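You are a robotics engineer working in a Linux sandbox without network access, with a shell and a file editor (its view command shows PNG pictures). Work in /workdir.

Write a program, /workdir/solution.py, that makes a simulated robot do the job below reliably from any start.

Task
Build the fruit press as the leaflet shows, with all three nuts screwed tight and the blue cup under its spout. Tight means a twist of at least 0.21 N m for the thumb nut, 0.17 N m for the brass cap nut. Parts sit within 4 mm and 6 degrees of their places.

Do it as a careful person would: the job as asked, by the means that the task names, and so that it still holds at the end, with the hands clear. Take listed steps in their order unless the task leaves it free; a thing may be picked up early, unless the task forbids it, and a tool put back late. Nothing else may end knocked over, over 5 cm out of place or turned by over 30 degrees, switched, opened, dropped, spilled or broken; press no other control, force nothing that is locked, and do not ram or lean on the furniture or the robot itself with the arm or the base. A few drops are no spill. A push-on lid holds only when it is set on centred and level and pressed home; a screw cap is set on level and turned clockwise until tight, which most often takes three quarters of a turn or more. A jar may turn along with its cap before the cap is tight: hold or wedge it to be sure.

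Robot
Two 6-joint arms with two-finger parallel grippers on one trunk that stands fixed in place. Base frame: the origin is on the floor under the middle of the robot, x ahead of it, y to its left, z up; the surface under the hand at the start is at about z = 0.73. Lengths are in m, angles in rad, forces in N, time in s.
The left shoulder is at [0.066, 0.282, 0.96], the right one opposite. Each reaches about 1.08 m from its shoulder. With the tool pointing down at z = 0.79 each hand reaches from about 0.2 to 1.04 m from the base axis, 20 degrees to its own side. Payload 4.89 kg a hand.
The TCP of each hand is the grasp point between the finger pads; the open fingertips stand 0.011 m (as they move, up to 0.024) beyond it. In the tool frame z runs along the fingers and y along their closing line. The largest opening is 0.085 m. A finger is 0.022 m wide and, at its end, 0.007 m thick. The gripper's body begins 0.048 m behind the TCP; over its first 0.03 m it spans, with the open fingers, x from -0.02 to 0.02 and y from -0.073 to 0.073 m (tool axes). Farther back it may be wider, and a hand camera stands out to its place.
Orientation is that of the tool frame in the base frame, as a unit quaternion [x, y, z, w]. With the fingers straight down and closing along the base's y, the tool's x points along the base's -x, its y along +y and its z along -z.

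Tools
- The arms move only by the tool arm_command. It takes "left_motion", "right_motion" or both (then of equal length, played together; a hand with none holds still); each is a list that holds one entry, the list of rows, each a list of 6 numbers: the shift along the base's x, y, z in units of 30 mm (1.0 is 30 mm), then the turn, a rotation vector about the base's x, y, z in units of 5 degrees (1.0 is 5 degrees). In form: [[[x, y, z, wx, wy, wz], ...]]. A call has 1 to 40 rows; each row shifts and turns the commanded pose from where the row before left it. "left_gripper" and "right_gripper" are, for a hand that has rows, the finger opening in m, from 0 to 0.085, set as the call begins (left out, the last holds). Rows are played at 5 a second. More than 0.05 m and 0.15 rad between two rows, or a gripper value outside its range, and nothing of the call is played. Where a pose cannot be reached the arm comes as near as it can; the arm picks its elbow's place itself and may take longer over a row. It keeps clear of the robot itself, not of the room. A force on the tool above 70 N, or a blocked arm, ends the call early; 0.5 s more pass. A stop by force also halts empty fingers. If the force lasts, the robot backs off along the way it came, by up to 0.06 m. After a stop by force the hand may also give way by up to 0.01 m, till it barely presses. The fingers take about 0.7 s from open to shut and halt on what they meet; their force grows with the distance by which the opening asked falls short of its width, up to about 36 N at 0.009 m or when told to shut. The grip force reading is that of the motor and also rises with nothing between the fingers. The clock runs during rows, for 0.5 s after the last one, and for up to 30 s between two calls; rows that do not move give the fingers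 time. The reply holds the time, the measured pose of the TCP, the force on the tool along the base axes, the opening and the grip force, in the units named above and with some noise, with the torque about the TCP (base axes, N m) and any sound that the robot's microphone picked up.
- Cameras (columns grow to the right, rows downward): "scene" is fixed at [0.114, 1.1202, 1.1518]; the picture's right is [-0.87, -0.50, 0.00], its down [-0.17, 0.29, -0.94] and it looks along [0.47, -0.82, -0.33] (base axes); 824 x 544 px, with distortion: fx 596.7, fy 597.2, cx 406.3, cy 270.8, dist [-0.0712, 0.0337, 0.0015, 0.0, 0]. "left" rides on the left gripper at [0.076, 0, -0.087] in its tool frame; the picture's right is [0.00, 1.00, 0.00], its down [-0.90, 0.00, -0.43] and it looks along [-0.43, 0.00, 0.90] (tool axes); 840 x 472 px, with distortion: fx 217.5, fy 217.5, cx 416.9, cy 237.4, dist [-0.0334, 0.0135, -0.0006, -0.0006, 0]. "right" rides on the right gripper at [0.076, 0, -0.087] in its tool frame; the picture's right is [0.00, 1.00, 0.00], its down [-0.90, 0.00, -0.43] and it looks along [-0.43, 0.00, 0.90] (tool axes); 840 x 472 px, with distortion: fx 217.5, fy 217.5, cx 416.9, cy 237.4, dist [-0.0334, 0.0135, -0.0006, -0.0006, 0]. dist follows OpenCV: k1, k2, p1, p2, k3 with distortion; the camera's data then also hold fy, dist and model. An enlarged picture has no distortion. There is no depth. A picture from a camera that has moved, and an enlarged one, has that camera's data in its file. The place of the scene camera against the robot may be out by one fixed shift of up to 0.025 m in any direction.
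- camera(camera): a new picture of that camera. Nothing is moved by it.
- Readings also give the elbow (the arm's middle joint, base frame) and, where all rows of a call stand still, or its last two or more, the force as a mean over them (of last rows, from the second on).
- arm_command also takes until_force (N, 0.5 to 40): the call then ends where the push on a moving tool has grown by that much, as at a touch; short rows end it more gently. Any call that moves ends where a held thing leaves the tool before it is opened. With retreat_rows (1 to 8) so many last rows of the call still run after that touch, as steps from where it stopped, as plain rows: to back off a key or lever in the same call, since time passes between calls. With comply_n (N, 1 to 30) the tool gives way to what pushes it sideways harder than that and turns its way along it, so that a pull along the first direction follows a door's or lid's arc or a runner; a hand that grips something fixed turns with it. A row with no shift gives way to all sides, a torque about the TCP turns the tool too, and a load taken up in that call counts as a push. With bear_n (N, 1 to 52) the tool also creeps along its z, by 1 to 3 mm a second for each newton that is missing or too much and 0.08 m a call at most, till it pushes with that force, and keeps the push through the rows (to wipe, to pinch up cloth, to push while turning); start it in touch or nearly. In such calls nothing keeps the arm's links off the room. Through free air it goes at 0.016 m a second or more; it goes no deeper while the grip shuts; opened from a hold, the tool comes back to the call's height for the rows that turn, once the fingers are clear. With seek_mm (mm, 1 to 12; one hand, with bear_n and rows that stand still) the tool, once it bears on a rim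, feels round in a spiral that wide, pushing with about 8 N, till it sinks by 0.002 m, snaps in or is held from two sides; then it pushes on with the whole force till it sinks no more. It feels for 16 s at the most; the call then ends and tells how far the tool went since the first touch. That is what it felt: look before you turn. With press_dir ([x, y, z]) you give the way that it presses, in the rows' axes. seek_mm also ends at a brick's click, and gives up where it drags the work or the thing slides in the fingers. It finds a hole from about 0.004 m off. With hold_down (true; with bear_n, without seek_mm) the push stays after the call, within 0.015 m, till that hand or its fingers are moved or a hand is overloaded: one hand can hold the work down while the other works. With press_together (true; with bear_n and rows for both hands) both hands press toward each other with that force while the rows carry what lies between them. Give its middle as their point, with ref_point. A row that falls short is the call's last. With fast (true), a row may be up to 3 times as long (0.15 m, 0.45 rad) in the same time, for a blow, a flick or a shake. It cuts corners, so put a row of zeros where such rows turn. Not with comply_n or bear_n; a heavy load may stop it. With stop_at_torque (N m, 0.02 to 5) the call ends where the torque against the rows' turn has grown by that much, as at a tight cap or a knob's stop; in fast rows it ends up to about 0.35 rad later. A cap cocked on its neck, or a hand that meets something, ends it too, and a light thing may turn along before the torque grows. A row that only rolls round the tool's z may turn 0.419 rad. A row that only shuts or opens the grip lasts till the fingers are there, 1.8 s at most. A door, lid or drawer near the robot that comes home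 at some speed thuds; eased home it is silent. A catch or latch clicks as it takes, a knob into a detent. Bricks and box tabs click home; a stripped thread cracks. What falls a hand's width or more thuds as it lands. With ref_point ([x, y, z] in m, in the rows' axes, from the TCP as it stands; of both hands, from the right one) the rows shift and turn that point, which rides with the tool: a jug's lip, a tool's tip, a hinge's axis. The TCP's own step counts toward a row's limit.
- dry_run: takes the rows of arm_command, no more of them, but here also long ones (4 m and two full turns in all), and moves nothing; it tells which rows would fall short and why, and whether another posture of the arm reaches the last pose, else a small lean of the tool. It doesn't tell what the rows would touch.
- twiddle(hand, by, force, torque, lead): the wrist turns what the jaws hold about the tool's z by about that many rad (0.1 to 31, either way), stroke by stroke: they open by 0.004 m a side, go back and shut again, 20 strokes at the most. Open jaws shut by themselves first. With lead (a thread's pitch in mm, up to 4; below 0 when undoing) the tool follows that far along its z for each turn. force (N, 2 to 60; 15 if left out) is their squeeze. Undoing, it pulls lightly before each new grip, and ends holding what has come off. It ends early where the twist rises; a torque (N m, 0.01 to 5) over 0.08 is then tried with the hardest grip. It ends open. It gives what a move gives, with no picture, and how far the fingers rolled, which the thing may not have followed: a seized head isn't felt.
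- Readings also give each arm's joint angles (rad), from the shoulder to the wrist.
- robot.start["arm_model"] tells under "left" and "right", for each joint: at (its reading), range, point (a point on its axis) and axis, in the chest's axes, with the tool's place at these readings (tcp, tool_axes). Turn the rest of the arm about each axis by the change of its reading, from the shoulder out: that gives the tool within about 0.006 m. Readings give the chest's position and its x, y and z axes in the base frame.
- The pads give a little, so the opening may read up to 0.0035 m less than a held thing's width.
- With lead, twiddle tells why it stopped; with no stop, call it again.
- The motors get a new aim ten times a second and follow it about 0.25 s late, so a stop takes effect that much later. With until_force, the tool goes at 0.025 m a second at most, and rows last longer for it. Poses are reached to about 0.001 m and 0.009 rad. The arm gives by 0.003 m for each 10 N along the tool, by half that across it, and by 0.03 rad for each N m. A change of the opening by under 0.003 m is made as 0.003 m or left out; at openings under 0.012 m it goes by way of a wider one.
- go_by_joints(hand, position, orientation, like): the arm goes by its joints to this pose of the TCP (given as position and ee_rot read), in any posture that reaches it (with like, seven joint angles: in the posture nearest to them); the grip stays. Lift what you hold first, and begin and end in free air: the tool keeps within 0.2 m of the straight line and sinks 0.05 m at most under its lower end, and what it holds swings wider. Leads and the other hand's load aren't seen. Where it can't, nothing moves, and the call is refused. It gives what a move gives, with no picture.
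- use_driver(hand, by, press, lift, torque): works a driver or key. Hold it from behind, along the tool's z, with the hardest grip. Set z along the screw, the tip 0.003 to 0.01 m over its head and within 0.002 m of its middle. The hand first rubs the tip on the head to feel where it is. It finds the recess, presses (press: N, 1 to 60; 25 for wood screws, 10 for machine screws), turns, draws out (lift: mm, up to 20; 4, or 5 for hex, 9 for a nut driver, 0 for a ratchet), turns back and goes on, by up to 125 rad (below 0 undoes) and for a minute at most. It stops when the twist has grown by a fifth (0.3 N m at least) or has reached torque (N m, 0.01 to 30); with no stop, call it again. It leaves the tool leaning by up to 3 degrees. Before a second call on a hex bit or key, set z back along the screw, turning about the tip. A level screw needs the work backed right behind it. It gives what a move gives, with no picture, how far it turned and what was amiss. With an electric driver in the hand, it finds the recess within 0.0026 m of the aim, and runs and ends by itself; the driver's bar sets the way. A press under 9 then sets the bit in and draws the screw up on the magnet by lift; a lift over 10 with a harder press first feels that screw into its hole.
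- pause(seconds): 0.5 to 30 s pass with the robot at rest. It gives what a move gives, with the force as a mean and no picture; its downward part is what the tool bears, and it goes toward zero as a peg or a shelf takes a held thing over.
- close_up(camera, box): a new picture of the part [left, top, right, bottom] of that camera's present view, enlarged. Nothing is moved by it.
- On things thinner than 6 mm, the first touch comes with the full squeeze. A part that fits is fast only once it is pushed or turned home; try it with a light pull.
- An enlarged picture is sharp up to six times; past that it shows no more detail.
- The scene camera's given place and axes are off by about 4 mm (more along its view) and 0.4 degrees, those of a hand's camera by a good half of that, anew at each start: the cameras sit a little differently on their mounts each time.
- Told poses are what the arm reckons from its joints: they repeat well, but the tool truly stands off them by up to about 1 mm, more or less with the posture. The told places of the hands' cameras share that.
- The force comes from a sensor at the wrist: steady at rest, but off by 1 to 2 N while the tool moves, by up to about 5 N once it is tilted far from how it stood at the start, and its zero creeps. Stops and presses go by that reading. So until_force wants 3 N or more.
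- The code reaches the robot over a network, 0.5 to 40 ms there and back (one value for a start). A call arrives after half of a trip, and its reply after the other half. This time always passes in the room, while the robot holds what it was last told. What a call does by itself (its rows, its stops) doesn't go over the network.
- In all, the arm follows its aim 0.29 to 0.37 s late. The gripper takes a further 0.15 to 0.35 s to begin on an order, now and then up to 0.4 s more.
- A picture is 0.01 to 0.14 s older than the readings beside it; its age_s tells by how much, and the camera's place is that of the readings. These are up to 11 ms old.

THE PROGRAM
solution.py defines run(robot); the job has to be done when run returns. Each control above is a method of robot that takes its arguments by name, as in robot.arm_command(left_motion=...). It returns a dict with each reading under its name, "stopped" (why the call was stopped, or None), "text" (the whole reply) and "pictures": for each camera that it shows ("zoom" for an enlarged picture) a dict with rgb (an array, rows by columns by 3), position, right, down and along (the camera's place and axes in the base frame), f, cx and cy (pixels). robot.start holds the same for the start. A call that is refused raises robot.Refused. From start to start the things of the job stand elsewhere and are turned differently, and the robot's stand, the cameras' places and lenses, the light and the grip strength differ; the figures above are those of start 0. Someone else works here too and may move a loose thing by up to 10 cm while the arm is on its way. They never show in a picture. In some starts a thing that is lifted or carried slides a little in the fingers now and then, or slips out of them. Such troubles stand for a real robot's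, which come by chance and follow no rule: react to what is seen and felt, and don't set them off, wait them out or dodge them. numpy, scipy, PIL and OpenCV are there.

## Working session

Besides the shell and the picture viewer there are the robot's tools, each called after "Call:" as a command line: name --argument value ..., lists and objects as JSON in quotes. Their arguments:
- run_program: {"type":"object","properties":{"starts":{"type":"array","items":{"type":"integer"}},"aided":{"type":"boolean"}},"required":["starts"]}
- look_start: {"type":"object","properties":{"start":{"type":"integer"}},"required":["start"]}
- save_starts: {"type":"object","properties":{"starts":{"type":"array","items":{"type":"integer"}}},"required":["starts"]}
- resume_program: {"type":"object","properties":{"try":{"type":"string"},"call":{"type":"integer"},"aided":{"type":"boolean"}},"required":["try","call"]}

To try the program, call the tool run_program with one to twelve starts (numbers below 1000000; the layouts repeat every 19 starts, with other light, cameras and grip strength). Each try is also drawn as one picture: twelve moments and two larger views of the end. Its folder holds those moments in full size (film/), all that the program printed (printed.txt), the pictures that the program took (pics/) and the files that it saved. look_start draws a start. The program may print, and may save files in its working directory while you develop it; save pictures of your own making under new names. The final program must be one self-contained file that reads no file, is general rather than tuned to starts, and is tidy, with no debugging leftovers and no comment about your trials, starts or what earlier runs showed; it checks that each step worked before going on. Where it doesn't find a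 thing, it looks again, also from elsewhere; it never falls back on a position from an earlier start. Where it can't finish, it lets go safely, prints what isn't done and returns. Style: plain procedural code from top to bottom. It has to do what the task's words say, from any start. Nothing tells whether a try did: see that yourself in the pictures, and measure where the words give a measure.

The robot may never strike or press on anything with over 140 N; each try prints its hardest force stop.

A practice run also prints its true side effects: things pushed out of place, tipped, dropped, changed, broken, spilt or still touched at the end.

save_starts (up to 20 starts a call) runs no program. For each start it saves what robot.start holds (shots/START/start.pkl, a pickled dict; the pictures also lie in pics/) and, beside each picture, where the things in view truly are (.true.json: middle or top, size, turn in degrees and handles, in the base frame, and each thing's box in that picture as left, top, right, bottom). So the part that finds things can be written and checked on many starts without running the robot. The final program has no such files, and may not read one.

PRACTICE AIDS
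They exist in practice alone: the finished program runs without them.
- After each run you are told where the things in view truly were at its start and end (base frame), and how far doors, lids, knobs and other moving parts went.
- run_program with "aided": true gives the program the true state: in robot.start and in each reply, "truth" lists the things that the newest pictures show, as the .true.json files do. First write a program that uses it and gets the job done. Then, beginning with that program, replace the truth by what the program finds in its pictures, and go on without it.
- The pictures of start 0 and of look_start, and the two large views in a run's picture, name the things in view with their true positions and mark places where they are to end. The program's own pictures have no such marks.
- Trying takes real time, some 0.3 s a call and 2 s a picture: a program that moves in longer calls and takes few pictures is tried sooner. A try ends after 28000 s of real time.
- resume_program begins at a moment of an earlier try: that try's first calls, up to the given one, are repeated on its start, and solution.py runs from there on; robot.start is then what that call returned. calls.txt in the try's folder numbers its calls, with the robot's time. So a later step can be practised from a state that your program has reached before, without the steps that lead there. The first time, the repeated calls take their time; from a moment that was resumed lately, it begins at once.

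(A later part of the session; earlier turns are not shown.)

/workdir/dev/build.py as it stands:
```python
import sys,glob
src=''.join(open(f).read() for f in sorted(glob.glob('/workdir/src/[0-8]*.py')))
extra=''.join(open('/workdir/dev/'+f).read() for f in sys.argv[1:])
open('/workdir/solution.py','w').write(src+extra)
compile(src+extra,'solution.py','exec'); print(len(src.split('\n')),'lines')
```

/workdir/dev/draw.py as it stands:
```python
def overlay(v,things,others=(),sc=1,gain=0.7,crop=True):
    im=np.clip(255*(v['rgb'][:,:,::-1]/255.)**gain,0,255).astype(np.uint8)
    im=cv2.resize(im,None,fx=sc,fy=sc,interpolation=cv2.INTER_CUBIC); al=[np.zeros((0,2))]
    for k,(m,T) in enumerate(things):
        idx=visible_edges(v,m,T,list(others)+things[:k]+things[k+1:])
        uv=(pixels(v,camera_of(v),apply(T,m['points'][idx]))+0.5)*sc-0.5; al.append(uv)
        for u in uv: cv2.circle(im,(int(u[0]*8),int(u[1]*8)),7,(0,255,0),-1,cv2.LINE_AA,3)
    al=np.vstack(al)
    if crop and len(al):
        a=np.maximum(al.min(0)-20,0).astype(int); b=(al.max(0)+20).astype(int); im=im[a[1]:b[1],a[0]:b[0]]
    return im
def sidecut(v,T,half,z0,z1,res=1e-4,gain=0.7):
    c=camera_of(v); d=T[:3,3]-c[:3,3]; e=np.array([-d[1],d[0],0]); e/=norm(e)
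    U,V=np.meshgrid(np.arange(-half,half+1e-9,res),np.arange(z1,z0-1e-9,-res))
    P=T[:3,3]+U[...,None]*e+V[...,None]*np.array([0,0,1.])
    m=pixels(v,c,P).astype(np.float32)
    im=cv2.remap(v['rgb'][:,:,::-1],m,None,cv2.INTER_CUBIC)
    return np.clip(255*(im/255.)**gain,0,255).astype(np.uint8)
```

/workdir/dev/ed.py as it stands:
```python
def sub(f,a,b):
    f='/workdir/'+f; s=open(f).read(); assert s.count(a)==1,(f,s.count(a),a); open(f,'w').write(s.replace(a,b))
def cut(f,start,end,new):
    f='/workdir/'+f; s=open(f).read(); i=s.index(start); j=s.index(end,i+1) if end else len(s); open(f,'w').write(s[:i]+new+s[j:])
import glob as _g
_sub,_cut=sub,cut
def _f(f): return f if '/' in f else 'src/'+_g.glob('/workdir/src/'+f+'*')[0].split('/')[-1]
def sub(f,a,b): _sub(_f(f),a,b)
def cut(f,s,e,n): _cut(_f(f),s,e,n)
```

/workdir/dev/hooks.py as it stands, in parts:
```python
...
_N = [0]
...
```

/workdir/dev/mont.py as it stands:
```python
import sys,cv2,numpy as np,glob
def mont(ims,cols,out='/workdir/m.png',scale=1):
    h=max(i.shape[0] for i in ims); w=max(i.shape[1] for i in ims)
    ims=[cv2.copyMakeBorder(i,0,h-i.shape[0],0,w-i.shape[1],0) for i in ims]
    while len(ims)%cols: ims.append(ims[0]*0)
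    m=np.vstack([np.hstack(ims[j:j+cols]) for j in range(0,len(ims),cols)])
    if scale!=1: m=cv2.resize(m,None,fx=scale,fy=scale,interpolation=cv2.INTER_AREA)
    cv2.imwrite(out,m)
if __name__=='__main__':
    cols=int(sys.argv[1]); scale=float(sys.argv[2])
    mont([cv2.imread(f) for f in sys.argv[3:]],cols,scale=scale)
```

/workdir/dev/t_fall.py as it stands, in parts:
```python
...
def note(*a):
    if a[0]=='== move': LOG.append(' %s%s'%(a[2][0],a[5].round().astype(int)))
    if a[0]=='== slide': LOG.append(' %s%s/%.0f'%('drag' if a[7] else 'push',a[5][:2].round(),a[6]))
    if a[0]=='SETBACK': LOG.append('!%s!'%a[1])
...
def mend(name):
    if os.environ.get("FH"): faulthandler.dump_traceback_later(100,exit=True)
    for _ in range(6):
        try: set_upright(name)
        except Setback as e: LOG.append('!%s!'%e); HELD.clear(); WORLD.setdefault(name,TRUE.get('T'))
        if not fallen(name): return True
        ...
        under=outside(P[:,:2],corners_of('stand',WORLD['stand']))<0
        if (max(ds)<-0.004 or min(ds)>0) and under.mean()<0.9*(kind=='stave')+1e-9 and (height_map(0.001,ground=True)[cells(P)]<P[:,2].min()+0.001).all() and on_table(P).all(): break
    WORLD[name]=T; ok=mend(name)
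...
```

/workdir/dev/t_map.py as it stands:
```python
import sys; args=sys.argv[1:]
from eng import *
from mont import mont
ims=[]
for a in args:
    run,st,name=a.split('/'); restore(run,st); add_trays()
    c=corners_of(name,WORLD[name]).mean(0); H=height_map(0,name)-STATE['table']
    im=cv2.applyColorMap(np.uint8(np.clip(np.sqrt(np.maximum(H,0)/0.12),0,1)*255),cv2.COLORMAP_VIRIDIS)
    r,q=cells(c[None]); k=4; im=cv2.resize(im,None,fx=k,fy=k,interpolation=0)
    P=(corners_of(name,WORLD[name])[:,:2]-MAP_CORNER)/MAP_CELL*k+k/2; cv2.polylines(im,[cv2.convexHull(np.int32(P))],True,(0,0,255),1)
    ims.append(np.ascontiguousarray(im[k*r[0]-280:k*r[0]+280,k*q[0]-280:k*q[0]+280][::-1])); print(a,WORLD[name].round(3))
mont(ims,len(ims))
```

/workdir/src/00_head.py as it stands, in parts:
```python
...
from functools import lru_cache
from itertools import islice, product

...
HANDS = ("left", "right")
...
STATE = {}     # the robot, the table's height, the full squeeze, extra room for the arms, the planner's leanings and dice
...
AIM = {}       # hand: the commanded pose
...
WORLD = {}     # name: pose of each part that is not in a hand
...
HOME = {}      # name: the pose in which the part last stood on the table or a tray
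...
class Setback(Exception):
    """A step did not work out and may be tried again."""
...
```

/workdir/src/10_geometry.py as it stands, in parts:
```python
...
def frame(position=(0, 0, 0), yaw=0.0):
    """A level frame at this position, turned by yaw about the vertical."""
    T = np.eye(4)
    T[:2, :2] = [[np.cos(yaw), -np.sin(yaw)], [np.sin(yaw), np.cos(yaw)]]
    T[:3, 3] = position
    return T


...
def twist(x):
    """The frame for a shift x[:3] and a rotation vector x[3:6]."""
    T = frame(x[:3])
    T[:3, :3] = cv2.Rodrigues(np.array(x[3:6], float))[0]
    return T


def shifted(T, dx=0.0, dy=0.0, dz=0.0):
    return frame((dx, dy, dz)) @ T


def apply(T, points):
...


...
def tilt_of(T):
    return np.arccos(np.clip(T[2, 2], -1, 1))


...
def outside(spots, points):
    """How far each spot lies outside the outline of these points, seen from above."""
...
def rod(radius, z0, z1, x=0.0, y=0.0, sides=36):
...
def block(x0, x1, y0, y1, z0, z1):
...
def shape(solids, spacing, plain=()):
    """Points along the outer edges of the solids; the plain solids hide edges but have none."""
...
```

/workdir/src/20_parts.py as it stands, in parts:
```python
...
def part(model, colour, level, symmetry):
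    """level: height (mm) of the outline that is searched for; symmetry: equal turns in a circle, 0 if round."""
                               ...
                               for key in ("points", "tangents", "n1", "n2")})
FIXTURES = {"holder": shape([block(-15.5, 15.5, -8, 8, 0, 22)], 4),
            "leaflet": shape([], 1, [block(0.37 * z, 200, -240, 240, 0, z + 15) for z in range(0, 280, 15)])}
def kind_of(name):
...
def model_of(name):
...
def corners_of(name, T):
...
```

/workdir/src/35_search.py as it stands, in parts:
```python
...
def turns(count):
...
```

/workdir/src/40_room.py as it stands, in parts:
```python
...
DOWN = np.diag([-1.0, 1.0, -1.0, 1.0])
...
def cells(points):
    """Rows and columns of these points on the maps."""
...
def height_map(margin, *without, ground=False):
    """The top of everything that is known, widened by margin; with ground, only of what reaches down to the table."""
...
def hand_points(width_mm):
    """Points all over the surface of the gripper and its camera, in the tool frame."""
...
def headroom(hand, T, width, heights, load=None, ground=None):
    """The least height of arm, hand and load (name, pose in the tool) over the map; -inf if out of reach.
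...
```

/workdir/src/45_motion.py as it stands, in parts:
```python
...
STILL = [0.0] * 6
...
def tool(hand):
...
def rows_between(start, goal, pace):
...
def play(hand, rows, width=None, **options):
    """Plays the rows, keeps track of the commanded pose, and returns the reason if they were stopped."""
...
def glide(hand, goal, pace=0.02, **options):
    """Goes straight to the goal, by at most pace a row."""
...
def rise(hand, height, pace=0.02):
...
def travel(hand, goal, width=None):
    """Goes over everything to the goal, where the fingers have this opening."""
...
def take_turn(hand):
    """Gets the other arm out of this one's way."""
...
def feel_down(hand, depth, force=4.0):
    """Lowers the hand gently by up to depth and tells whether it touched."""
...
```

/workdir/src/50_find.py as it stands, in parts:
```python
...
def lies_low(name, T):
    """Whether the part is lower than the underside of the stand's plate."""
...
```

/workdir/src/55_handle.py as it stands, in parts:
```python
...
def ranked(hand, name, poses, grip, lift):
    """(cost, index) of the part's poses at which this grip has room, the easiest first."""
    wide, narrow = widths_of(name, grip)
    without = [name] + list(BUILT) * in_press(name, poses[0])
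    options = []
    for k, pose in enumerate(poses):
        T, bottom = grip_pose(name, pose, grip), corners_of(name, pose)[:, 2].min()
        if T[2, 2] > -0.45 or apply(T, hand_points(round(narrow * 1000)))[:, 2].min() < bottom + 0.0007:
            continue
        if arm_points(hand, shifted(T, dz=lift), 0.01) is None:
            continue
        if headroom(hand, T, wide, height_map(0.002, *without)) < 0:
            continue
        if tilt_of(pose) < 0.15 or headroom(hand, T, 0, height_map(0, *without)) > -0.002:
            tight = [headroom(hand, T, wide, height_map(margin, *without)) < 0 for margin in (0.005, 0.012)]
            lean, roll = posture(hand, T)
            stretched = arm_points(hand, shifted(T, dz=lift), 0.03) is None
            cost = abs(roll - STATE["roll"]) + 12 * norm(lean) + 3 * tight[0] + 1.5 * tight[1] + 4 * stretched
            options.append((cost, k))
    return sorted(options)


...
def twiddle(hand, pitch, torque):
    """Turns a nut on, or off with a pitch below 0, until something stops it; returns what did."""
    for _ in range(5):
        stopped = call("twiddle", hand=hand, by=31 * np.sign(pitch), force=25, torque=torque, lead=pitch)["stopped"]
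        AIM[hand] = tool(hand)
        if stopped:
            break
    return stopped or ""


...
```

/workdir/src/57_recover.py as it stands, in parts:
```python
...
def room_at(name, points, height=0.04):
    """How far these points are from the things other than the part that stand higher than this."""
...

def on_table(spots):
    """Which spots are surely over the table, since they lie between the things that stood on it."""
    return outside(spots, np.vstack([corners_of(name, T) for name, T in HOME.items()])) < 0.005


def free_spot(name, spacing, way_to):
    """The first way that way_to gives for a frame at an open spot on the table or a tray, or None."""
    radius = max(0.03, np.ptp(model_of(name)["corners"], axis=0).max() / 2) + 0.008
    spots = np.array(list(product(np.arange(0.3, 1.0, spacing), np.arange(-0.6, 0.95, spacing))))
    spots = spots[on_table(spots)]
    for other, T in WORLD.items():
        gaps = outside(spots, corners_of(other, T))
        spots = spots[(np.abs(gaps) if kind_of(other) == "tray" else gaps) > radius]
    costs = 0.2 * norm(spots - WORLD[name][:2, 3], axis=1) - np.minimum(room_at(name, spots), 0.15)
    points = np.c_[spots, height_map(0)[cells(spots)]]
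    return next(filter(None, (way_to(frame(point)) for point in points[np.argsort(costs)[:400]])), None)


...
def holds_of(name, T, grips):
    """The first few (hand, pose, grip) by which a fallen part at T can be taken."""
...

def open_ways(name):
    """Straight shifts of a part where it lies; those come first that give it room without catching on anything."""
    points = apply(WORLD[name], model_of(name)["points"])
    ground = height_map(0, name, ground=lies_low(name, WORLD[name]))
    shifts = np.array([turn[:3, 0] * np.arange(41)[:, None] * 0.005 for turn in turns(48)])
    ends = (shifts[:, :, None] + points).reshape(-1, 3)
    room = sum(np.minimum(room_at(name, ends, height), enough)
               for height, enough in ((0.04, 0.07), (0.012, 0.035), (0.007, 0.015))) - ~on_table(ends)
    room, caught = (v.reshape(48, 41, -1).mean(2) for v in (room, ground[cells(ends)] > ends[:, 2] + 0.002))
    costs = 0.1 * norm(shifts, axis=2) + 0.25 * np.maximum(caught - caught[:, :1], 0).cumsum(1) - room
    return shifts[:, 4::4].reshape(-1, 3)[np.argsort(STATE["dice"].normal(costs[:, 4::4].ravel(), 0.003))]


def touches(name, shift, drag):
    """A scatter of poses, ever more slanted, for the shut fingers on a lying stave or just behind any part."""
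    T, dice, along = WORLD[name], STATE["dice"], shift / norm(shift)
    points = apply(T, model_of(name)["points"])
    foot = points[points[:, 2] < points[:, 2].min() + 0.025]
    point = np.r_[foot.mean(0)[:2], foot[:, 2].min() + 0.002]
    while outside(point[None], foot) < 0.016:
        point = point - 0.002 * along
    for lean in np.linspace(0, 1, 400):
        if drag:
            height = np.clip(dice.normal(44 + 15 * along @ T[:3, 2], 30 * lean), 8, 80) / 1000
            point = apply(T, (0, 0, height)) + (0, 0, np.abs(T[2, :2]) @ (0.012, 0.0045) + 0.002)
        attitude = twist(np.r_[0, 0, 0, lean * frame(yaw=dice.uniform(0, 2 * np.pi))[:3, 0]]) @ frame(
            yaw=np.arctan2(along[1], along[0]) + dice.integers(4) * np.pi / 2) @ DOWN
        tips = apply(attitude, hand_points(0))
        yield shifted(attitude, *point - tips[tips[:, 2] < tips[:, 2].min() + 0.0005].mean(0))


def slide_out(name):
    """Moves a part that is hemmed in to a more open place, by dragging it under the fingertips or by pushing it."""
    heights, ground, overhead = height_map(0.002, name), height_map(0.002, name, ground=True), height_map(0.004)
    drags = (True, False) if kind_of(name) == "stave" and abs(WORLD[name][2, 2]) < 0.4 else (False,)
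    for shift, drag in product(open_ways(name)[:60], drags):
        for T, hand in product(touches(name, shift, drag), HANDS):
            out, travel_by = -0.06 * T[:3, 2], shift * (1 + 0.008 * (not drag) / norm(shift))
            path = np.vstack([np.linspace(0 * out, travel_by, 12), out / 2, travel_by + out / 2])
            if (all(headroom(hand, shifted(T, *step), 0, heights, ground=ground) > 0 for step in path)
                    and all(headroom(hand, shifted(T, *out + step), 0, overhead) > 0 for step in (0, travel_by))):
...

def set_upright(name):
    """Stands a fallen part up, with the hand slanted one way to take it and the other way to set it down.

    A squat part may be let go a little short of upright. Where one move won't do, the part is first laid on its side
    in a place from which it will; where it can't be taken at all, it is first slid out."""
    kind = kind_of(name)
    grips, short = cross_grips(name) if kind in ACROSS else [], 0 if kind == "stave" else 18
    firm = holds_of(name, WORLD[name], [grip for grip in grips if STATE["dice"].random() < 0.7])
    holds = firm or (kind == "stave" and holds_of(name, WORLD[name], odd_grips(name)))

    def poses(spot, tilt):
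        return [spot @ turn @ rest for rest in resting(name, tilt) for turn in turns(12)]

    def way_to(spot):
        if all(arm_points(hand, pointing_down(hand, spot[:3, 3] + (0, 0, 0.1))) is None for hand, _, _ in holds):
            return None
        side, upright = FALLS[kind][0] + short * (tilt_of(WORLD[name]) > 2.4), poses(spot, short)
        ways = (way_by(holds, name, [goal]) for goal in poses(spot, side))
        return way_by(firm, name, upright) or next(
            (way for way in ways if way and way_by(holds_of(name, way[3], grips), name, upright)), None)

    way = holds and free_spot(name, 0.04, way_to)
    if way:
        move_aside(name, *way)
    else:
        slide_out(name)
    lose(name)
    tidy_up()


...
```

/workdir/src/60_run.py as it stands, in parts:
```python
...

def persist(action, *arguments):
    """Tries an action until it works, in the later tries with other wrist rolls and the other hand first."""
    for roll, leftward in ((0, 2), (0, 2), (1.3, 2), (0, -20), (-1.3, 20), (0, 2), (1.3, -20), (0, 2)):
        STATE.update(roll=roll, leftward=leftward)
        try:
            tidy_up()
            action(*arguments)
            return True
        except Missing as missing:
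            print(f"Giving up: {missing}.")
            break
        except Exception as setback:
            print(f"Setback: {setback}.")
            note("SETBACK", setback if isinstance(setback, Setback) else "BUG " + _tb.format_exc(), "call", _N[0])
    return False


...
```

View /tmp/bad23.png

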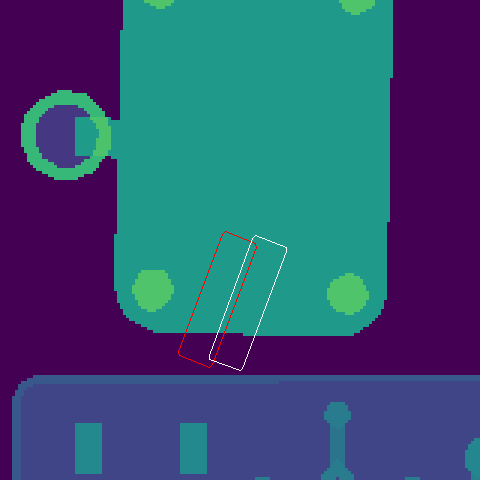

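```bash
cd /workdir/dev; python - <<'E'
from ed import *
cut('57_recover','def open_ways','def set_upright','''def open_ways(name):
    """Each (shift, lead) for sliding a part; those come first that give it the most room and catch on the least.

    A lying stave is dragged at lead (m) from its foot; the rest of it swings round what it meets."""
    T, local = WORLD[name], model_of(name)["points"]
    shifts = np.array([turn[:3, 0] * np.arange(41)[:, None] * 0.005 for turn in turns(48)])
    ends = (shifts[:, :, None] + apply(T, local)).reshape(-1, 3)
    room = sum(np.minimum(room_at(name, ends, height), enough)
               for height, enough in ((0.04, 0.07), (0.012, 0.035), (0.007, 0.015))) - ~on_table(ends)
    caught = height_map(0, name, ground=lies_low(name, T))[cells(ends)] > ends[:, 2] + 0.002

    def snag(chosen):
        share = caught.reshape(48, 41, -1)[..., chosen].mean(2)
        return 0.25 * np.maximum(share - share[:, :1], 0).cumsum(1)

    ways = []
    for lead in (0.014, 0.044, 0.074) if kind_of(name) == "stave" and abs(T[2, 2]) < 0.4 else (None,):
        costs = snag(...) if lead is None else np.minimum(snag(...), 0.025) + snag(np.abs(local[:, 2] - lead) < 0.014)
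        costs = STATE["dice"].normal(costs + 0.1 * norm(shifts, axis=2) - room.reshape(48, 41, -1).mean(2), 0.003)
        ways += [(costs[i, j], shifts[i, j], lead) for i in range(48) for j in range(4, 41, 4)]
    return [way[1:] for way in sorted(ways, key=lambda way: way[0])]


def touches(name, shift, lead):
    """A scatter of poses, ever more slanted, for the shut fingers on a stave's lead or else just behind the part."""
    T, dice, points = WORLD[name], STATE["dice"], apply(WORLD[name], model_of(name)["points"])
    if lead:
        point = apply(T, (0, 0, lead)) + (0, 0, np.abs(T[2, :2]) @ (0.012, 0.0045) + 0.002)
    else:
        foot = points[points[:, 2] < points[:, 2].min() + 0.025]
        line = np.r_[foot.mean(0)[:2], foot[:, 2].min() + 0.002] - np.arange(99)[:, None] * 0.002 * shift / norm(shift)
        point = line[np.argmax(outside(line, foot) > 0.016)]
    for lean in np.linspace(0, 1, 120):
        slant = twist(np.r_[0, 0, 0, lean * frame(yaw=dice.uniform(0, 2 * np.pi))[:3, 0]])
        attitude = slant @ frame(yaw=np.arctan2(shift[1], shift[0]) + dice.integers(4) * np.pi / 2) @ DOWN
        tips = apply(attitude, hand_points(0))
        yield shifted(attitude, *point - tips[tips[:, 2] < tips[:, 2].min() + 0.0005].mean(0))


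def slide_out(name):
    """Moves a part that is hemmed in to a more open place, by dragging it under the fingertips or by pushing it."""
    heights, ground, overhead = height_map(0.002, name), height_map(0.002, name, ground=True), height_map(0.004)
    for shift, lead in open_ways(name)[:150]:
        stroke = shift if lead else shift * (1 + 0.008 / norm(shift))
        for T, hand in product(touches(name, shift, lead), HANDS):
            out = -0.06 * T[:3, 2]
            path = np.vstack([np.linspace(0 * out, stroke, 12), out / 2, stroke + out / 2])
            if (all(headroom(hand, shifted(T, *step), 0, heights, ground=ground) > 0 for step in path)
                    and all(headroom(hand, shifted(T, *step), 0, overhead) > 0 for step in (out, out + stroke))):
                note("== slide", name, hand, "call", _N[0], shift * 1000, np.degrees(np.pi - tilt_of(T)), lead)
                take_turn(hand)
                travel(hand, shifted(T, *out), 0)
                touched = glide(hand, T, 0.004, until_force=5)
                if lead and (touched or feel_down(hand, 0.008, 5)):
                    rows = rows_between(AIM[hand], shifted(AIM[hand], *stroke), 0.006)
                    play(hand, [STILL] * 3 + rows + [STILL], bear_n=8, press_dir=[0, 0, -1], until_force=15)
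                elif not touched:
                    glide(hand, shifted(T, *stroke), 0.004, until_force=8)
                WORLD[name] = shifted(WORLD[name], *(tool(hand) - T)[:2, 3])
                rise(hand, 0.004)
                glide(hand, shifted(AIM[hand], *out), 0.01)
                return
    raise Setback(f"there is no room to take up the {kind_of(name)}")


''')
sub('dev/t_fall.py',"' %s%s/%.0f'%('drag' if a[7] else 'push',a[5][:2].round(),a[6])","' %s%s/%.0f'%('drag%d'%(a[7]*1000) if a[7] else 'push',a[5][:2].round(),a[6])")
E
(timeout 570 python t_fall.py stave 23 2 > /tmp/f0.txt 2>&1 &) ; timeout 570 python t_fall.py saved 053_start88/S352 053_start91/S342 053_start82/S420  2>&1 | cut -c1-260; cat /tmp/f0.txt | cut -c1-250
```

```text
Traceback (most recent call last):
  File "/workdir/dev/t_fall.py", line 45, in <module>
    t0=time.time(); LOG.clear(); ok=mend(name); sys.stdout.write('%s %s %s: %s %.0fs\n'%('OK ' if ok else 'BAD',a,name,''.join(LOG),time.time()-t0)); sys.stdout.flush(); del WORLD[name]
                                    ~~~~^^^^^^
  File "/workdir/dev/t_fall.py", line 38, in mend
    try: set_upright(name)
         ~~~~~~~~~~~^^^^^^
  File "/workdir/src/57_recover.py", line 173, in set_upright
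    slide_out(name)
    ~~~~~~~~~^^^^^^
  File "/workdir/src/57_recover.py", line 125, in slide_out
    for shift, lead in open_ways(name)[:150]:
                       ~~~~~~~~~^^^^^^
  File "/workdir/src/57_recover.py", line 100, in open_ways
    costs = snag(...) if lead is None else np.minimum(snag(...), 0.025) + snag(np.abs(local[:, 2] - lead) < 0.014)
                                                      ~~~~^^^^^
  File "/workdir/src/57_recover.py", line 95, in snag
    share = caught.reshape(48, 41, -1)[..., chosen].mean(2)
            ~~~~~~~~~~~~~~~~~~~~~~~~~~^^^^^^^^^^^^^
IndexError: an index can only have a single ellipsis ('...')
Traceback (most recent call last):
  File "/workdir/dev/t_fall.py", line 62, in <module>
    WORLD[name]=T; ok=mend(name)
                      ~~~~^^^^^^
  File "/workdir/dev/t_fall.py", line 38, in mend
    try: set_upright(name)
         ~~~~~~~~~~~^^^^^^
  File "/workdir/src/57_recover.py", line 173, in set_upright
    slide_out(name)
    ~~~~~~~~~^^^^^^
  File "/workdir/src/57_recover.py", line 125, in slide_out
    for shift, lead in open_ways(name)[:150]:
                       ~~~~~~~~~^^^^^^
  File "/workdir/src/57_recover.py", line 100, in open_ways
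    costs = snag(...) if lead is None else np.minimum(snag(...), 0.025) + snag(np.abs(local[:, 2] - lead) < 0.014)
                                                      ~~~~^^^^^
  File "/workdir/src/57_recover.py", line 95, in snag
    share = caught.reshape(48, 41, -1)[..., chosen].mean(2)
            ~~~~~~~~~~~~~~~~~~~~~~~~~~^^^^^^^^^^^^^
IndexError: an index can only have a single ellipsis ('...')
```

```bash
cd /workdir/dev; python - <<'E'
from ed import *
cut('57_recover','    def snag(chosen)','        ways += [(costs','''    def snag(middle=0.0, reach=1.0):
        share = caught.reshape(48, 41, -1)[..., np.abs(local[:, 2] - middle) < reach].mean(2)
        return 0.25 * np.maximum(share - share[:, :1], 0).cumsum(1)

    ways = []
    for lead in (0.014, 0.044, 0.074) if kind_of(name) == "stave" and abs(T[2, 2]) < 0.4 else (None,):
        costs = np.minimum(snag(), 0.025) + snag(lead, 0.014) if lead else snag()
        costs = STATE["dice"].normal(costs + 0.1 * norm(shifts, axis=2) - room.reshape(48, 41, -1).mean(2), 0.003)
''')
E
(timeout 570 python t_fall.py stave 23 2 > /tmp/f0.txt 2>&1 &) ; timeout 570 python t_fall.py saved 053_start88/S352 053_start91/S342 053_start82/S420  2>&1 | cut -c1-260; sleep 20; cat /tmp/f0.txt | cut -c1-250
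```

```text
OK  053_start88/S352 stave 9:  drag44[-100.    0.]/0 l[90 90 11  0] l[90  0 35 55] 13s
OK  053_start91/S342 stave 2:  drag14[129.  54.]/46 l[90 90  1  0] l[90  0 45 45] 17s
OK  053_start91/S342 stave 6:  l[86 90 29 24] l[90  0 45 45] 6s
BAD 053_start82/S420 stave 4:  drag44[ 5. 19.]/0 drag44[20.  0.]/0 drag14[-20.   0.]/0 drag44[20.  0.]/0 drag44[-20.   0.]/0 drag44[20.  0.]/0 74s
BAD 053_start82/S420 stave 7:  drag74[ 12. -16.]/0 drag44[-14.  14.]/5 drag44[-20. -35.]/1 drag14[ -3. -20.]/0 drag14[20.  0.]/4 drag74[20.  0.]/0 80s
OK  053_start82/S420 stave 6:  drag44[59. -8.]/0 r[90 90  1  0] l[90  0 45 45] 13s
OK  053_start82/S420 stave 2:  r[93  0 38 55] 1s
OK  23 36 t90 h9 table u0.7:  drag74[160.   0.]/50 l[90  0 35 55] 14s
```

```bash
cd /workdir/dev; python - <<'E'
from ed import *
sub('55_handle','height_map(0.002, *without)','height_map(STATE["margin"], *without)')
cut('60_run','def persist','        try:','''def persist(action, *arguments):
    """Tries an action until it works; later tries prefer other wrist rolls or the other hand, or spare less room."""
    for k, (roll, leftward) in enumerate(2 * [(0, 2), (0, 2), (1.3, 2), (0, -20), (-1.3, 20), (1.3, -20)]):
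        STATE.update(roll=roll, leftward=leftward, margin=0.0 if k % 3 == 2 else 0.002)
''')
sub('60_run','''    for _ in range(6):
        names''','''    for _ in range(5):
        names''')
sub('20_parts','''FIXTURES = {"holder": shape([block(-15.5, 15.5, -8, 8, 0, 22)], 4),''','''FIXTURES = {"holder": shape([np.vstack([rod(4, 0, 22, x, y, 8) for x in (-11.5, 11.5) for y in (-4, 4)])], 4),''')
sub('dev/t_fall.py',"    for _ in range(6):\n","    for k in range(6):\n        STATE['margin']=0.002*(k<3)\n")
E
cat /tmp/f0.txt | cut -c1-250; timeout 570 python t_fall.py saved 053_start82/S420  2>&1 | cut -c1-260; cat /tmp/f0.txt | cut -c1-250
```

```text
OK  23 36 t90 h9 table u0.7:  drag74[160.   0.]/50 l[90  0 35 55] 14s
BAD 053_start82/S420 stave 4:  drag44[ 3. 20.]/0 drag14[20.  0.]/0 drag14[-20.   0.]/0 drag14[20.  0.]/0 drag74[20. -3.]/0 drag14[20.  0.]/0 59s
OK  053_start82/S420 stave 7:  drag44[-10. -17.]/0 drag44[12. 16.]/0 drag14[-17. -10.]/14 drag74[20. -3.]/9 l[90  0 35 55] 43s
OK  053_start82/S420 stave 6:  drag74[80.  0.]/10 l[90 90 25 25] l[90  0 45 45] 9s
OK  053_start82/S420 stave 2:  r[93  0 38 55] 1s
OK  23 36 t90 h9 table u0.7:  drag74[160.   0.]/50 l[90  0 35 55] 14s
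BAD 24 43 t90 h9 table u0.8: !there is no room to take up the stave!!there is no room to take up the stave!!there is no room to take up the stave!!there is no room to take up the stave!!there is no room to take up the stave!!there is no room to take 
```

```bash
cd /workdir/dev; cp /workdir/m.png /tmp/m0.png; python t_map.py "053_start82/S420/stave 4" >/dev/null; cp /workdir/m.png /tmp/m1.png; python - <<'E'
import cv2,numpy as np
a=cv2.imread('/tmp/m1.png'); b=cv2.resize(cv2.imread('/tmp/bad24.png'),(560,560)); cv2.imwrite('/workdir/m.png',np.hstack([a[:560,:560],b]))
E
```

```text
(no output)
```

View /workdir/m.png

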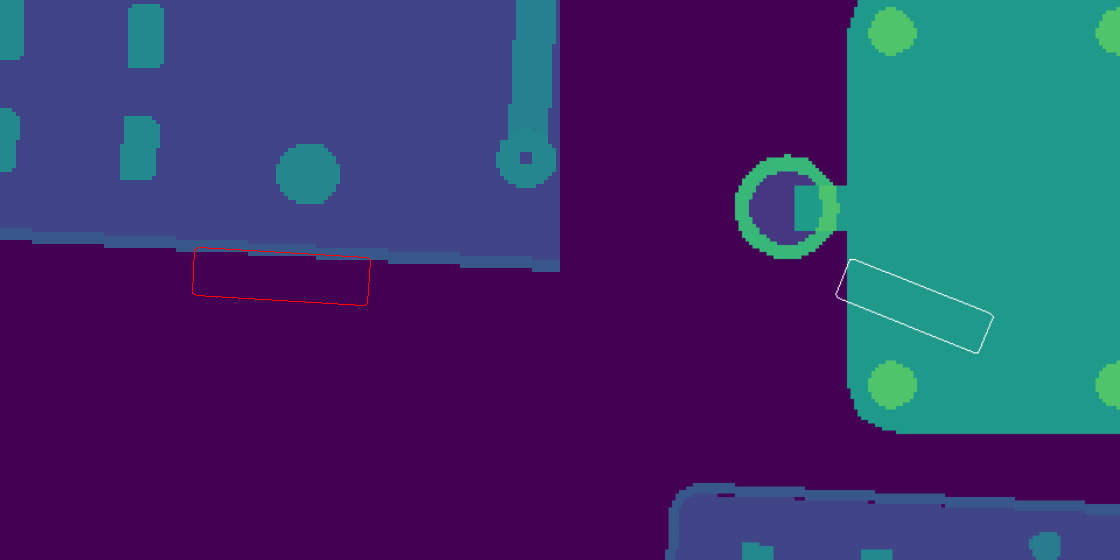

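```bash
cd /workdir/dev; python - <<'E'
from ed import *
cut('57_recover','def on_table','def free_spot','''def beyond(spots):
    """How far the spots lie outside the part of the table that is known from the things that stood on it."""
    return np.maximum(outside(spots, np.vstack([corners_of(name, T) for name, T in HOME.items()])), 0)


''')
sub('57_recover','spots = spots[on_table(spots)]','spots = spots[beyond(spots) < 0.005]')
sub('57_recover','(0.007, 0.015))) - ~on_table(ends)','(0.007, 0.025))) - 0.5 * beyond(ends)')
sub('57_recover','''def slide_out(name):
    """Moves a part that is hemmed in to a more open place, by dragging it under the fingertips or by pushing it."""
''','''def slide_out(name, grips):
    """Drags or pushes a part that is hemmed in to a more open place, if it can to one where a grip has room."""
''')
sub('57_recover','''    for shift, lead in open_ways(name)[:150]:
''','''    ways = open_ways(name)[:150]
    for shift, lead in chain((way for way in ways if holds_of(name, shifted(WORLD[name], *way[0]), grips)), ways):
''')
sub('57_recover','        slide_out(name)\n','        slide_out(name, grips[::3])\n')
sub('00_head','import islice','import chain, islice')
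sub('dev/t_fall.py','on_table(P).all()','beyond(P).max()<0.005')
E
(timeout 570 python t_fall.py stave 25 14 > /tmp/f0.txt 2>&1 &) ; timeout 570 python t_fall.py saved 053_start88/S352 053_start91/S342 053_start82/S420  2>&1 | cut -c1-260;  cat /tmp/f0.txt | cut -c1-250
```

```text
OK  053_start88/S352 stave 9:  drag44[-100.    0.]/0 l[90 90 11  0] l[90  0 35 55] 13s
OK  053_start91/S342 stave 2:  drag14[174.  47.]/32 l[90 90  1  0] l[90  0 35 55] 15s
OK  053_start91/S342 stave 6:  l[94 90 31 26] l[90  0 45 45] 4s
OK  053_start82/S420 stave 4:  drag74[ 24. -32.]/0 l[90  0 45 45] 15s
OK  053_start82/S420 stave 7:  drag74[  8. -59.]/0 l[90 90  2  0] l[90  0 45 45] 15s
OK  053_start82/S420 stave 6:  drag14[100.   0.]/0 l[90 90  1  0] l[90  0 45 45] 12s
OK  053_start82/S420 stave 2:  r[93  0 38 55] 1s
OK  25 45 t90 h9 table u0.6:  drag74[-159.  -21.]/49 l[90  0 45 45] 13s
OK  26 56 t90 h9 table u0.2:  l[90  0 45 45] 1s
OK  27 36 t90 h9 table u0.7:  drag14[-119.  -16.]/54 l[90  0 35 55] 27s
OK  28 47 t90 h24 table u0.4:  l[90  0 35 55] 1s
OK  29 36 t90 h9 tray u0.0:  l[90 90  6  6] l[90  0 45 45] 11s
OK  30 38 t90 h24 table u0.5:  drag14[159. -21.]/24 l[90  0 35 55] 12s
OK  31 45 t90 h9 table u0.6:  l[90  0 45 45] 1s
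OK  32 56 t90 h9 table u0.2:  l[90  0 45 45] 1s
OK  33 56 t90 h9 table u0.1:  l[90  0 45 45] 1s
```

```bash
cd /workdir/dev; echo '{"first":9,"last":12,"from":"053_start82","state":"S420"}' > cfg.json; python build.py hooks.py x_steps.py; cat /tmp/f0.txt | tail -n +10 | cut -c1-200
```

```text
1971 lines
OK  34 36 t90 h9 table u0.2:  l[90 90 54 54] l[90  0 35 55] 11s
OK  35 38 t90 h9 table u0.5:  l[90  0 45 45] 1s
```

Call:
resume_program --try "053_start82" --call 420 --aided true

```text
start 82: the program ran to its end; ended at 7603 s after 1209 calls; force stops 0; side effects: none; picture: runs/057_start82/film.png
truly, at the start (base frame, m): fruit press stand middle [0.615, 0.201, 0.846], turned -90.0 degrees; tasting cup middle [0.447, 0.489, 0.762], turned 84.0 degrees; juice pan middle [0.662, 0.583, 0.746], turned -90.0 degrees; basket floor middle [0.492, 0.603, 0.745], turned -90.0 degrees; wooden stave middle [0.471, -0.031, 0.779], turned -93.0 degrees; wooden stave middle [0.468, -0.087, 0.779], turned -93.0 degrees; wooden stave middle [0.465, -0.143, 0.779], turned -93.0 degrees; wooden stave middle [0.462, -0.199, 0.779], turned -93.0 degrees; wooden stave middle [0.459, -0.255, 0.779], turned -93.0 degrees; wooden stave middle [0.541, -0.035, 0.779], turned -93.0 degrees; wooden stave middle [0.538, -0.091, 0.779], turned -93.0 degrees; wooden stave middle [0.535, -0.147, 0.779], turned -93.0 degrees; wooden stave middle [0.532, -0.203, 0.779], turned -93.0 degrees; wooden stave middle [0.529, -0.259, 0.779], turned -93.0 degrees; basket hoop middle [0.565, 0.427, 0.745], turned -90.0 degrees; press plunger middle [0.707, 0.42, 0.78], turned -90.0 degrees
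truly, at the end (base frame, m): fruit press stand middle [0.615, 0.201, 0.846], turned -90.0 degrees; tasting cup middle [0.49, 0.2, 0.757], turned 54.0 degrees; juice pan middle [0.594, 0.201, 0.811], turned -90.0 degrees; basket floor middle [0.615, 0.2, 0.814], turned 162.0 degrees; wooden stave middle [0.664, 0.2, 0.853], turned -90.0 degrees; wooden stave middle [0.654, 0.171, 0.853], turned 54.0 degrees; wooden stave middle [0.51, -0.09, 0.739], turned -35.0 degrees; wooden stave middle [0.652, 0.036, 0.734], turned 97.0 degrees; wooden stave middle [0.63, 0.247, 0.853], turned -18.0 degrees; wooden stave middle [0.546, 0.052, 0.771], turned 174.0 degrees; wooden stave middle [0.654, 0.23, 0.853], turned -55.0 degrees; wooden stave middle [0.651, -0.013, 0.749], turned 87.0 degrees; wooden stave middle [0.63, 0.153, 0.853], turned -162.0 degrees; wooden stave middle [0.599, 0.247, 0.853], turned 18.0 degrees; basket hoop middle [0.565, 0.427, 0.745], turned -90.0 degrees; press plunger middle [0.707, 0.42, 0.78], turned -90.0 degrees
Setback: the stave is still out of reach.
Setback: the stave is still out of reach.
Setback: the stave is still out of reach.
Setback: the stave is still out of reach.
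Setback: the stave is still out of reach.
Setback: the stave is still out of reach.
Setback: the stave is still out of reach.
Setback: the stave is still out of reach.
Setback: the stave is still out of reach.
Setback: the stave is still out of reach.
Setback: the stave is still out of reach.
Setback: the stave is still out of reach.
GIVEUP 9
```

```bash
cd /workdir/dev; grep -vE "^\s*#" /workdir/runs/057_start82/log.txt | cut -c1-150 | head -40; sed -n '/== slide/,/identified/p' /workdir/runs/057_start82/log.txt | cut -c1-200 | head -12; cat /tmp/f0.txt | tail -n +12 | cut -c1-200
```

```text
STEP 9 after call 420 real 0
== slide stave 7 left call 420 [  7.83 -59.49   0.  ] 0.0 0.07
  identified stave 7 0.85 t90 0.85 t90
  found again stave 7 [535.81 -50.79 738.77] 90.31
== slide stave 7 left call 441 [  7.83 -59.49   0.  ] 0.0 0.07
  identified stave 7 0.82 t90 0.82 t90
  found again stave 7 [535.8  -50.81 738.73] 90.41
== slide stave 7 left call 461 [  7.83 -59.49   0.  ] 0.0 0.07
  identified stave 7 0.84 t90 0.84 t90
  found again stave 7 [536.16 -51.05 738.67] 90.38
== slide stave 7 left call 481 [  7.83 -59.49   0.  ] 0.0 0.07
  identified stave 7 0.79 t90 0.79 t90
  found again stave 7 [ 483.67 -121.77  738.54] 89.76
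== slide stave 7 left call 501 [  7.83 -59.49   0.  ] 0.0 0.01
  identified stave 7 0.76 t90 0.72 t90
  found again stave 7 [536.67 -51.55 738.47] 90.23
SETBACK the stave is still out of reach call 521
== slide stave 7 right call 521 [30.   51.96  0.  ] 11.07 0.07
  identified stave 7 0.76 t90 0.76 t90
  found again stave 7 [536.68 -51.44 738.42] 90.35
== slide stave 7 left call 541 [  7.83 -59.49   0.  ] 0.0 0.07
  identified stave 7 0.83 t90 0.83 t90
  found again stave 7 [536.75 -51.61 738.66] 90.32
== slide stave 7 left call 562 [  7.83 -59.49   0.  ] 0.0 0.07
  identified stave 7 0.82 t90 0.82 t90
  found again stave 7 [ 483.85 -122.44  738.24] 89.72
== slide stave 7 left call 582 [ -0. -20.   0.] 0.0 0.01
  identified stave 7 0.79 t90 0.79 t90
  found again stave 7 [536.29 -52.16 738.68] 90.38
== slide stave 7 left call 602 [ -0. -20.   0.] 0.0 0.04
  identified stave 7 0.76 t90 0.76 t90
  found again stave 7 [ 483.89 -122.89  738.02] 89.69
SETBACK the stave is still out of reach call 622
== slide stave 7 left call 622 [18.48  7.65  0.  ] 0.0 0.01
  identified stave 7 0.82 t90 0.77 t90
  found again stave 7 [536.29 -52.2  738.67] 90.45
== slide stave 7 left call 643 [  7.83 -59.49   0.  ] 0.0 0.07
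  identified stave 7 0.86 t90 0.86 t90
  found again stave 7 [ 483.8  -122.95  738.53] 89.63
== slide stave 7 left call 420 [  7.83 -59.49   0.  ] 0.0 0.07
    #421 1280s arm r n=22  [0.3998, -0.6592, 1.1397] F [1.4, 1.0, 0.9] w 0.0852 0.1 
    #422 1281s arm l n=2 {'left_gripper': 0.0} [0.4004, 0.6597, 1.1399] F [-0.1, 0.0, -0.2] w 0.0 25.8 
    #423 1287s arm l n=27  [0.4924, -0.111, 0.8297] F [-0.8, -0.5, -0.2] w 0.0 25.6 
    #424 1291s arm l n=18 {'until_force': 5} [0.4926, -0.1112, 0.769] F [-0.7, -0.8, 0.3] w 0.0 25.8 
    #425 1293s arm l n=7 {'until_force': 5} [0.4926, -0.1113, 0.7672] F [-0.7, -0.6, 0.8] w 0.0 25.4 stopped in row 3 (left hand): TOUCH
    #426 1294s arm l n=15 {'bear_n': 8, 'press_dir': [0, 0, -1], 'until_force': 15} [0.4925, -0.1172, 0.7674] F [-1.0, 0.3, 1.5] w 0.0 25.9 stopped in row 6 (left hand): TOUCH
    #427 1295s arm l n=2  [0.4934, -0.1165, 0.7711] F [-0.2, -0.5, -0.8] w 0.0 25.9 
    #428 1298s arm l n=8  [0.4933, -0.1167, 0.8315] F [0.0, -0.5, -0.7] w 0.0 25.4 
    #429 1304s arm l n=27  [0.3987, 0.6608, 1.1395] F [-0.5, -0.9, -0.2] w 0.0 26.0 
    #430 1309s arm r n=21  [0.5542, -0.0927, 1.0291] F [2.1, 1.2, 1.4] w 0.0852 0.0 
    #432 1311s arm r n=7  [0.5245, -0.003, 1.0289] F [2.0, 1.0, 1.1] w 0.0852 0.1 
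OK  36 43 t90 h9 table u0.7:  drag14[178. -23.]/47 l[90 90  0  0] l[90  0 45 45] 12s
OK  37 38 t90 h24 table u0.4:  drag44[135. -36.]/45 l[90  0 35 55] 13s
OK  38 40 t90 h24 table u0.0:  l[90  0 35 55] 1s
```

```bash
cd /workdir/dev; grep -E "== slide|bear_n" /workdir/runs/057_start82/log.txt | paste - - | sed -E "s/== slide stave 7 //; s/\{'bear_n.*15\}//; s/ +/ /g" | cut -c1-175 | awk 'NR%3==0' | head -22; grep -B1 bear_n /workdir/runs/057_start82/log.txt | grep -v bear_n | grep -v '^--' | awk '{print $(NF-18),$(NF-17),$(NF-16),$(NF-15),$(NF-14),$(NF-13),$(NF-12)}' | head -8; grep -c "== move" /workdir/runs/057_start82/log.txt; ls /workdir/runs/057_start82/ov | head -8
```

```text
left call 461 [ 7.83 -59.49 0. ] 0.0 0.07	 #466 1507s arm l n=15 [0.4935, -0.1224, 0.7673] F [-1.3, -0.9, 1.0] w 0.0 25.9 stopped in row 7 (left hand): TOUCH
right call 521 [30. 51.96 0. ] 11.07 0.07	 #526 1819s arm r n=15 [0.5067, -0.0868, 0.7676] F [1.9, 0.7, 3.7] w 0.0 25.5 stopped in row 11 (right hand): TOUCH
left call 582 [ -0. -20. 0.] 0.0 0.01	 #587 2137s arm l n=8 [0.4915, -0.1168, 0.7673] F [-0.8, -0.5, 1.1] w 0.0 25.5 stopped in row 6 (left hand): TOUCH
left call 643 [ 7.83 -59.49 0. ] 0.0 0.07	 #648 2455s arm l n=15 [0.4923, -0.1171, 0.7672] F [-1.8, -1.4, 1.1] w 0.0 22.3 stopped in row 6 (left hand): TOUCH
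left call 703 [ -0. -20. 0.] 0.0 0.04	 #708 2773s arm l n=8 [0.511, -0.104, 0.7672] F [0.2, -0.9, 0.9] w 0.0 25.7 stopped in row 8 (left hand): TOUCH
left call 764 [ -0. -20. 0.] 0.0 0.01	 #769 3091s arm l n=8 [0.4913, -0.1117, 0.767] F [-0.7, -0.3, 2.5] w 0.0 22.1 stopped in row 5 (left hand): TOUCH
left call 824 [ -0. -20. 0.] 0.0 0.01	 #829 3406s arm l n=8 [0.4931, -0.1278, 0.7672] F [-1.1, -0.9, 2.3] w 0.0 25.3 stopped in row 8 (left hand): TOUCH
left call 885 [ -0. -20. 0.] 0.0 0.01	 #890 3733s arm l n=8 [0.4929, -0.1217, 0.7671] F [-0.2, -0.9, 2.7] w 0.0 25.9 stopped in row 7 (left hand): TOUCH
left call 945 [ 2.61 -19.83 0. ] 0.0 0.01	 #950 4051s arm l n=8 [0.4946, -0.124, 0.767] F [0.3, -1.1, 1.2] w 0.0 25.7 stopped in row 8 (left hand): TOUCH
left call 1006 [20. 0. 0.] 0.0 0.01	 #1011 4368s arm l n=8 [0.4992, -0.1131, 0.7672] F [-1.9, -0.4, 2.1] w 0.0 21.4 stopped in row 7 (left hand): TOUCH
left call 1066 [30. 51.96 0. ] 0.0 0.01	 #1071 4687s arm l n=14 [0.5194, -0.0675, 0.7676] F [-1.5, -0.6, 2.7] w 0.0 25.8 stopped in row 14 (left hand): TOUCH
left call 1126 [ -2.61 -19.83 0. ] 0.0 0.04	 #1131 4999s arm l n=8 [0.5104, -0.0928, 0.7674] F [-1.3, -1.1, 0.3] w 0.0 26.3 stopped in row 6 (left hand): TOUCH
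left call 1186 [ -2.61 -19.83 0. ] 0.0 0.04	 #1191 5313s arm l n=8 [0.508, -0.1039, 0.7674] F [-0.7, -1.0, 0.6] w 0.0 25.5 stopped in row 8 (left hand): TOUCH
left call 1247 [ -0. -20. 0.] 0.0 0.07	 #1252 5634s arm l n=8 [0.4935, -0.1164, 0.7672] F [-0.9, -0.6, 1.9] w 0.0 24.1 stopped in row 6 (left hand): TOUCH
left call 1308 [-15.31 -36.96 0. ] 0.0 0.04	 #1313 5950s arm l n=11 [0.5065, -0.097, 0.7673] F [-0.2, -1.3, 1.8] w 0.0 26.1 stopped in row 6 (left hand): TOUCH
left call 1368 [ -0. -20. 0.] 0.0 0.04	 #1373 6261s arm l n=8 [0.5097, -0.095, 0.7672] F [-1.1, -1.4, 0.6] w 0.0 25.4 stopped in row 6 (left hand): TOUCH
left call 1428 [ -0. -20. 0.] 0.0 0.04	 #1433 6573s arm l n=8 [0.5107, -0.0979, 0.7672] F [-0.6, -1.0, 0.8] w 0.0 25.7 stopped in row 7 (left hand): TOUCH
left call 1488 [ -0. -20. 0.] 0.0 0.04	 #1493 6888s arm l n=8 [0.509, -0.1018, 0.7673] F [-0.4, -0.8, 0.1] w 0.0 25.6 stopped in row 7 (left hand): TOUCH
left call 1548 [ -2.61 -19.83 0. ] 0.0 0.04	 #1553 7202s arm l n=8 [0.5105, -0.093, 0.7672] F [-0.5, -1.0, 0.9] w 0.0 25.5 stopped in row 6 (left hand): TOUCH
left call 1608 [17.32 10. 0. ] 0.0 0.01	 #1613 7515s arm l n=8 [0.4937, -0.1141, 0.7674] F [-0.4, -1.1, -0.4] w 0.0 25.4 stopped in row 6 (left hand): TOUCH
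{'until_force': 5} [0.4926, -0.1113, 0.7672] F [-0.7,
{'until_force': 5} [0.4919, -0.1109, 0.7673] F [-0.1,
{'until_force': 5} [0.4922, -0.1096, 0.7673] F [-0.2,
{'until_force': 5} [0.4919, -0.1103, 0.7673] F [-1.0,
{'until_force': 5} [0.4926, -0.1108, 0.7675] F [-0.7,
{'until_force': 5} [0.4911, -0.1137, 0.7677] F [1.6,
{'until_force': 5} [0.492, -0.1126, 0.7674] F [-0.8,
{'until_force': 5} [0.4926, -0.1113, 0.7673] F [-0.9,
0
0435_widestave7_0.jpg
0435_widestave7_1.jpg
0435_widestave7_2.jpg
0441_closestave7_0.jpg
0441_closestave7_1.jpg
0441_closestave7_2.jpg
0455_widestave7_0.jpg
0455_widestave7_1.jpg
```

```bash
cd /workdir/dev; python mont.py 2 0.9 /workdir/runs/057_start82/ov/0441_closestave7_{0,1}.jpg; grep -hE "truth|bear_n|headroom" /workdir/runs/054_*/log.txt /workdir/runs/055_*/log.txt | cut -c1-260 | tail -22
```

```text
headroom 9.51
   truth [([0.652, 0.036, 0.734], 97.0, 90), ([0.65, -0.012, 0.749], 87.0, 93)]
    #425 1271s arm r n=9 {'bear_n': 5, 'press_dir': [0, 0, -1]} [0.6829, 0.0408, 0.7623] F [-0.8, -0.2, 7.1] w 0.0 22.2 
   truth [([0.676, 0.039, 0.734], 97.0, 90), ([0.65, -0.012, 0.749], 87.0, 93)]
headroom 9.51
   truth [([0.676, 0.039, 0.734], 97.0, 90), ([0.65, -0.012, 0.749], 87.0, 93)]
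   truth [([0.678, 0.04, 0.734], 97.0, 90)]
headroom -151.73
   truth [([0.678, 0.04, 0.734], 97.0, 90), ([0.65, -0.012, 0.749], 87.0, 93)]
    #438 1293s arm r n=12 {'bear_n': 6, 'press_dir': [0, 0, -1]} [0.7206, 0.0641, 0.7871] F [-1.9, 1.1, 6.1] w 0.0 25.9 
   truth [([0.678, 0.04, 0.734], 97.0, 90)]
headroom 14.2
   truth [([0.509, -0.085, 0.739], -35.0, 90)]
    #444 1305s arm r n=12 {'bear_n': 6, 'press_dir': [0, 0, -1]} [0.5093, -0.1253, 0.7658] F [2.1, 1.0, 1.1] w 0.0 25.3 
   truth [([0.51, -0.086, 0.739], -36.0, 90)]
```

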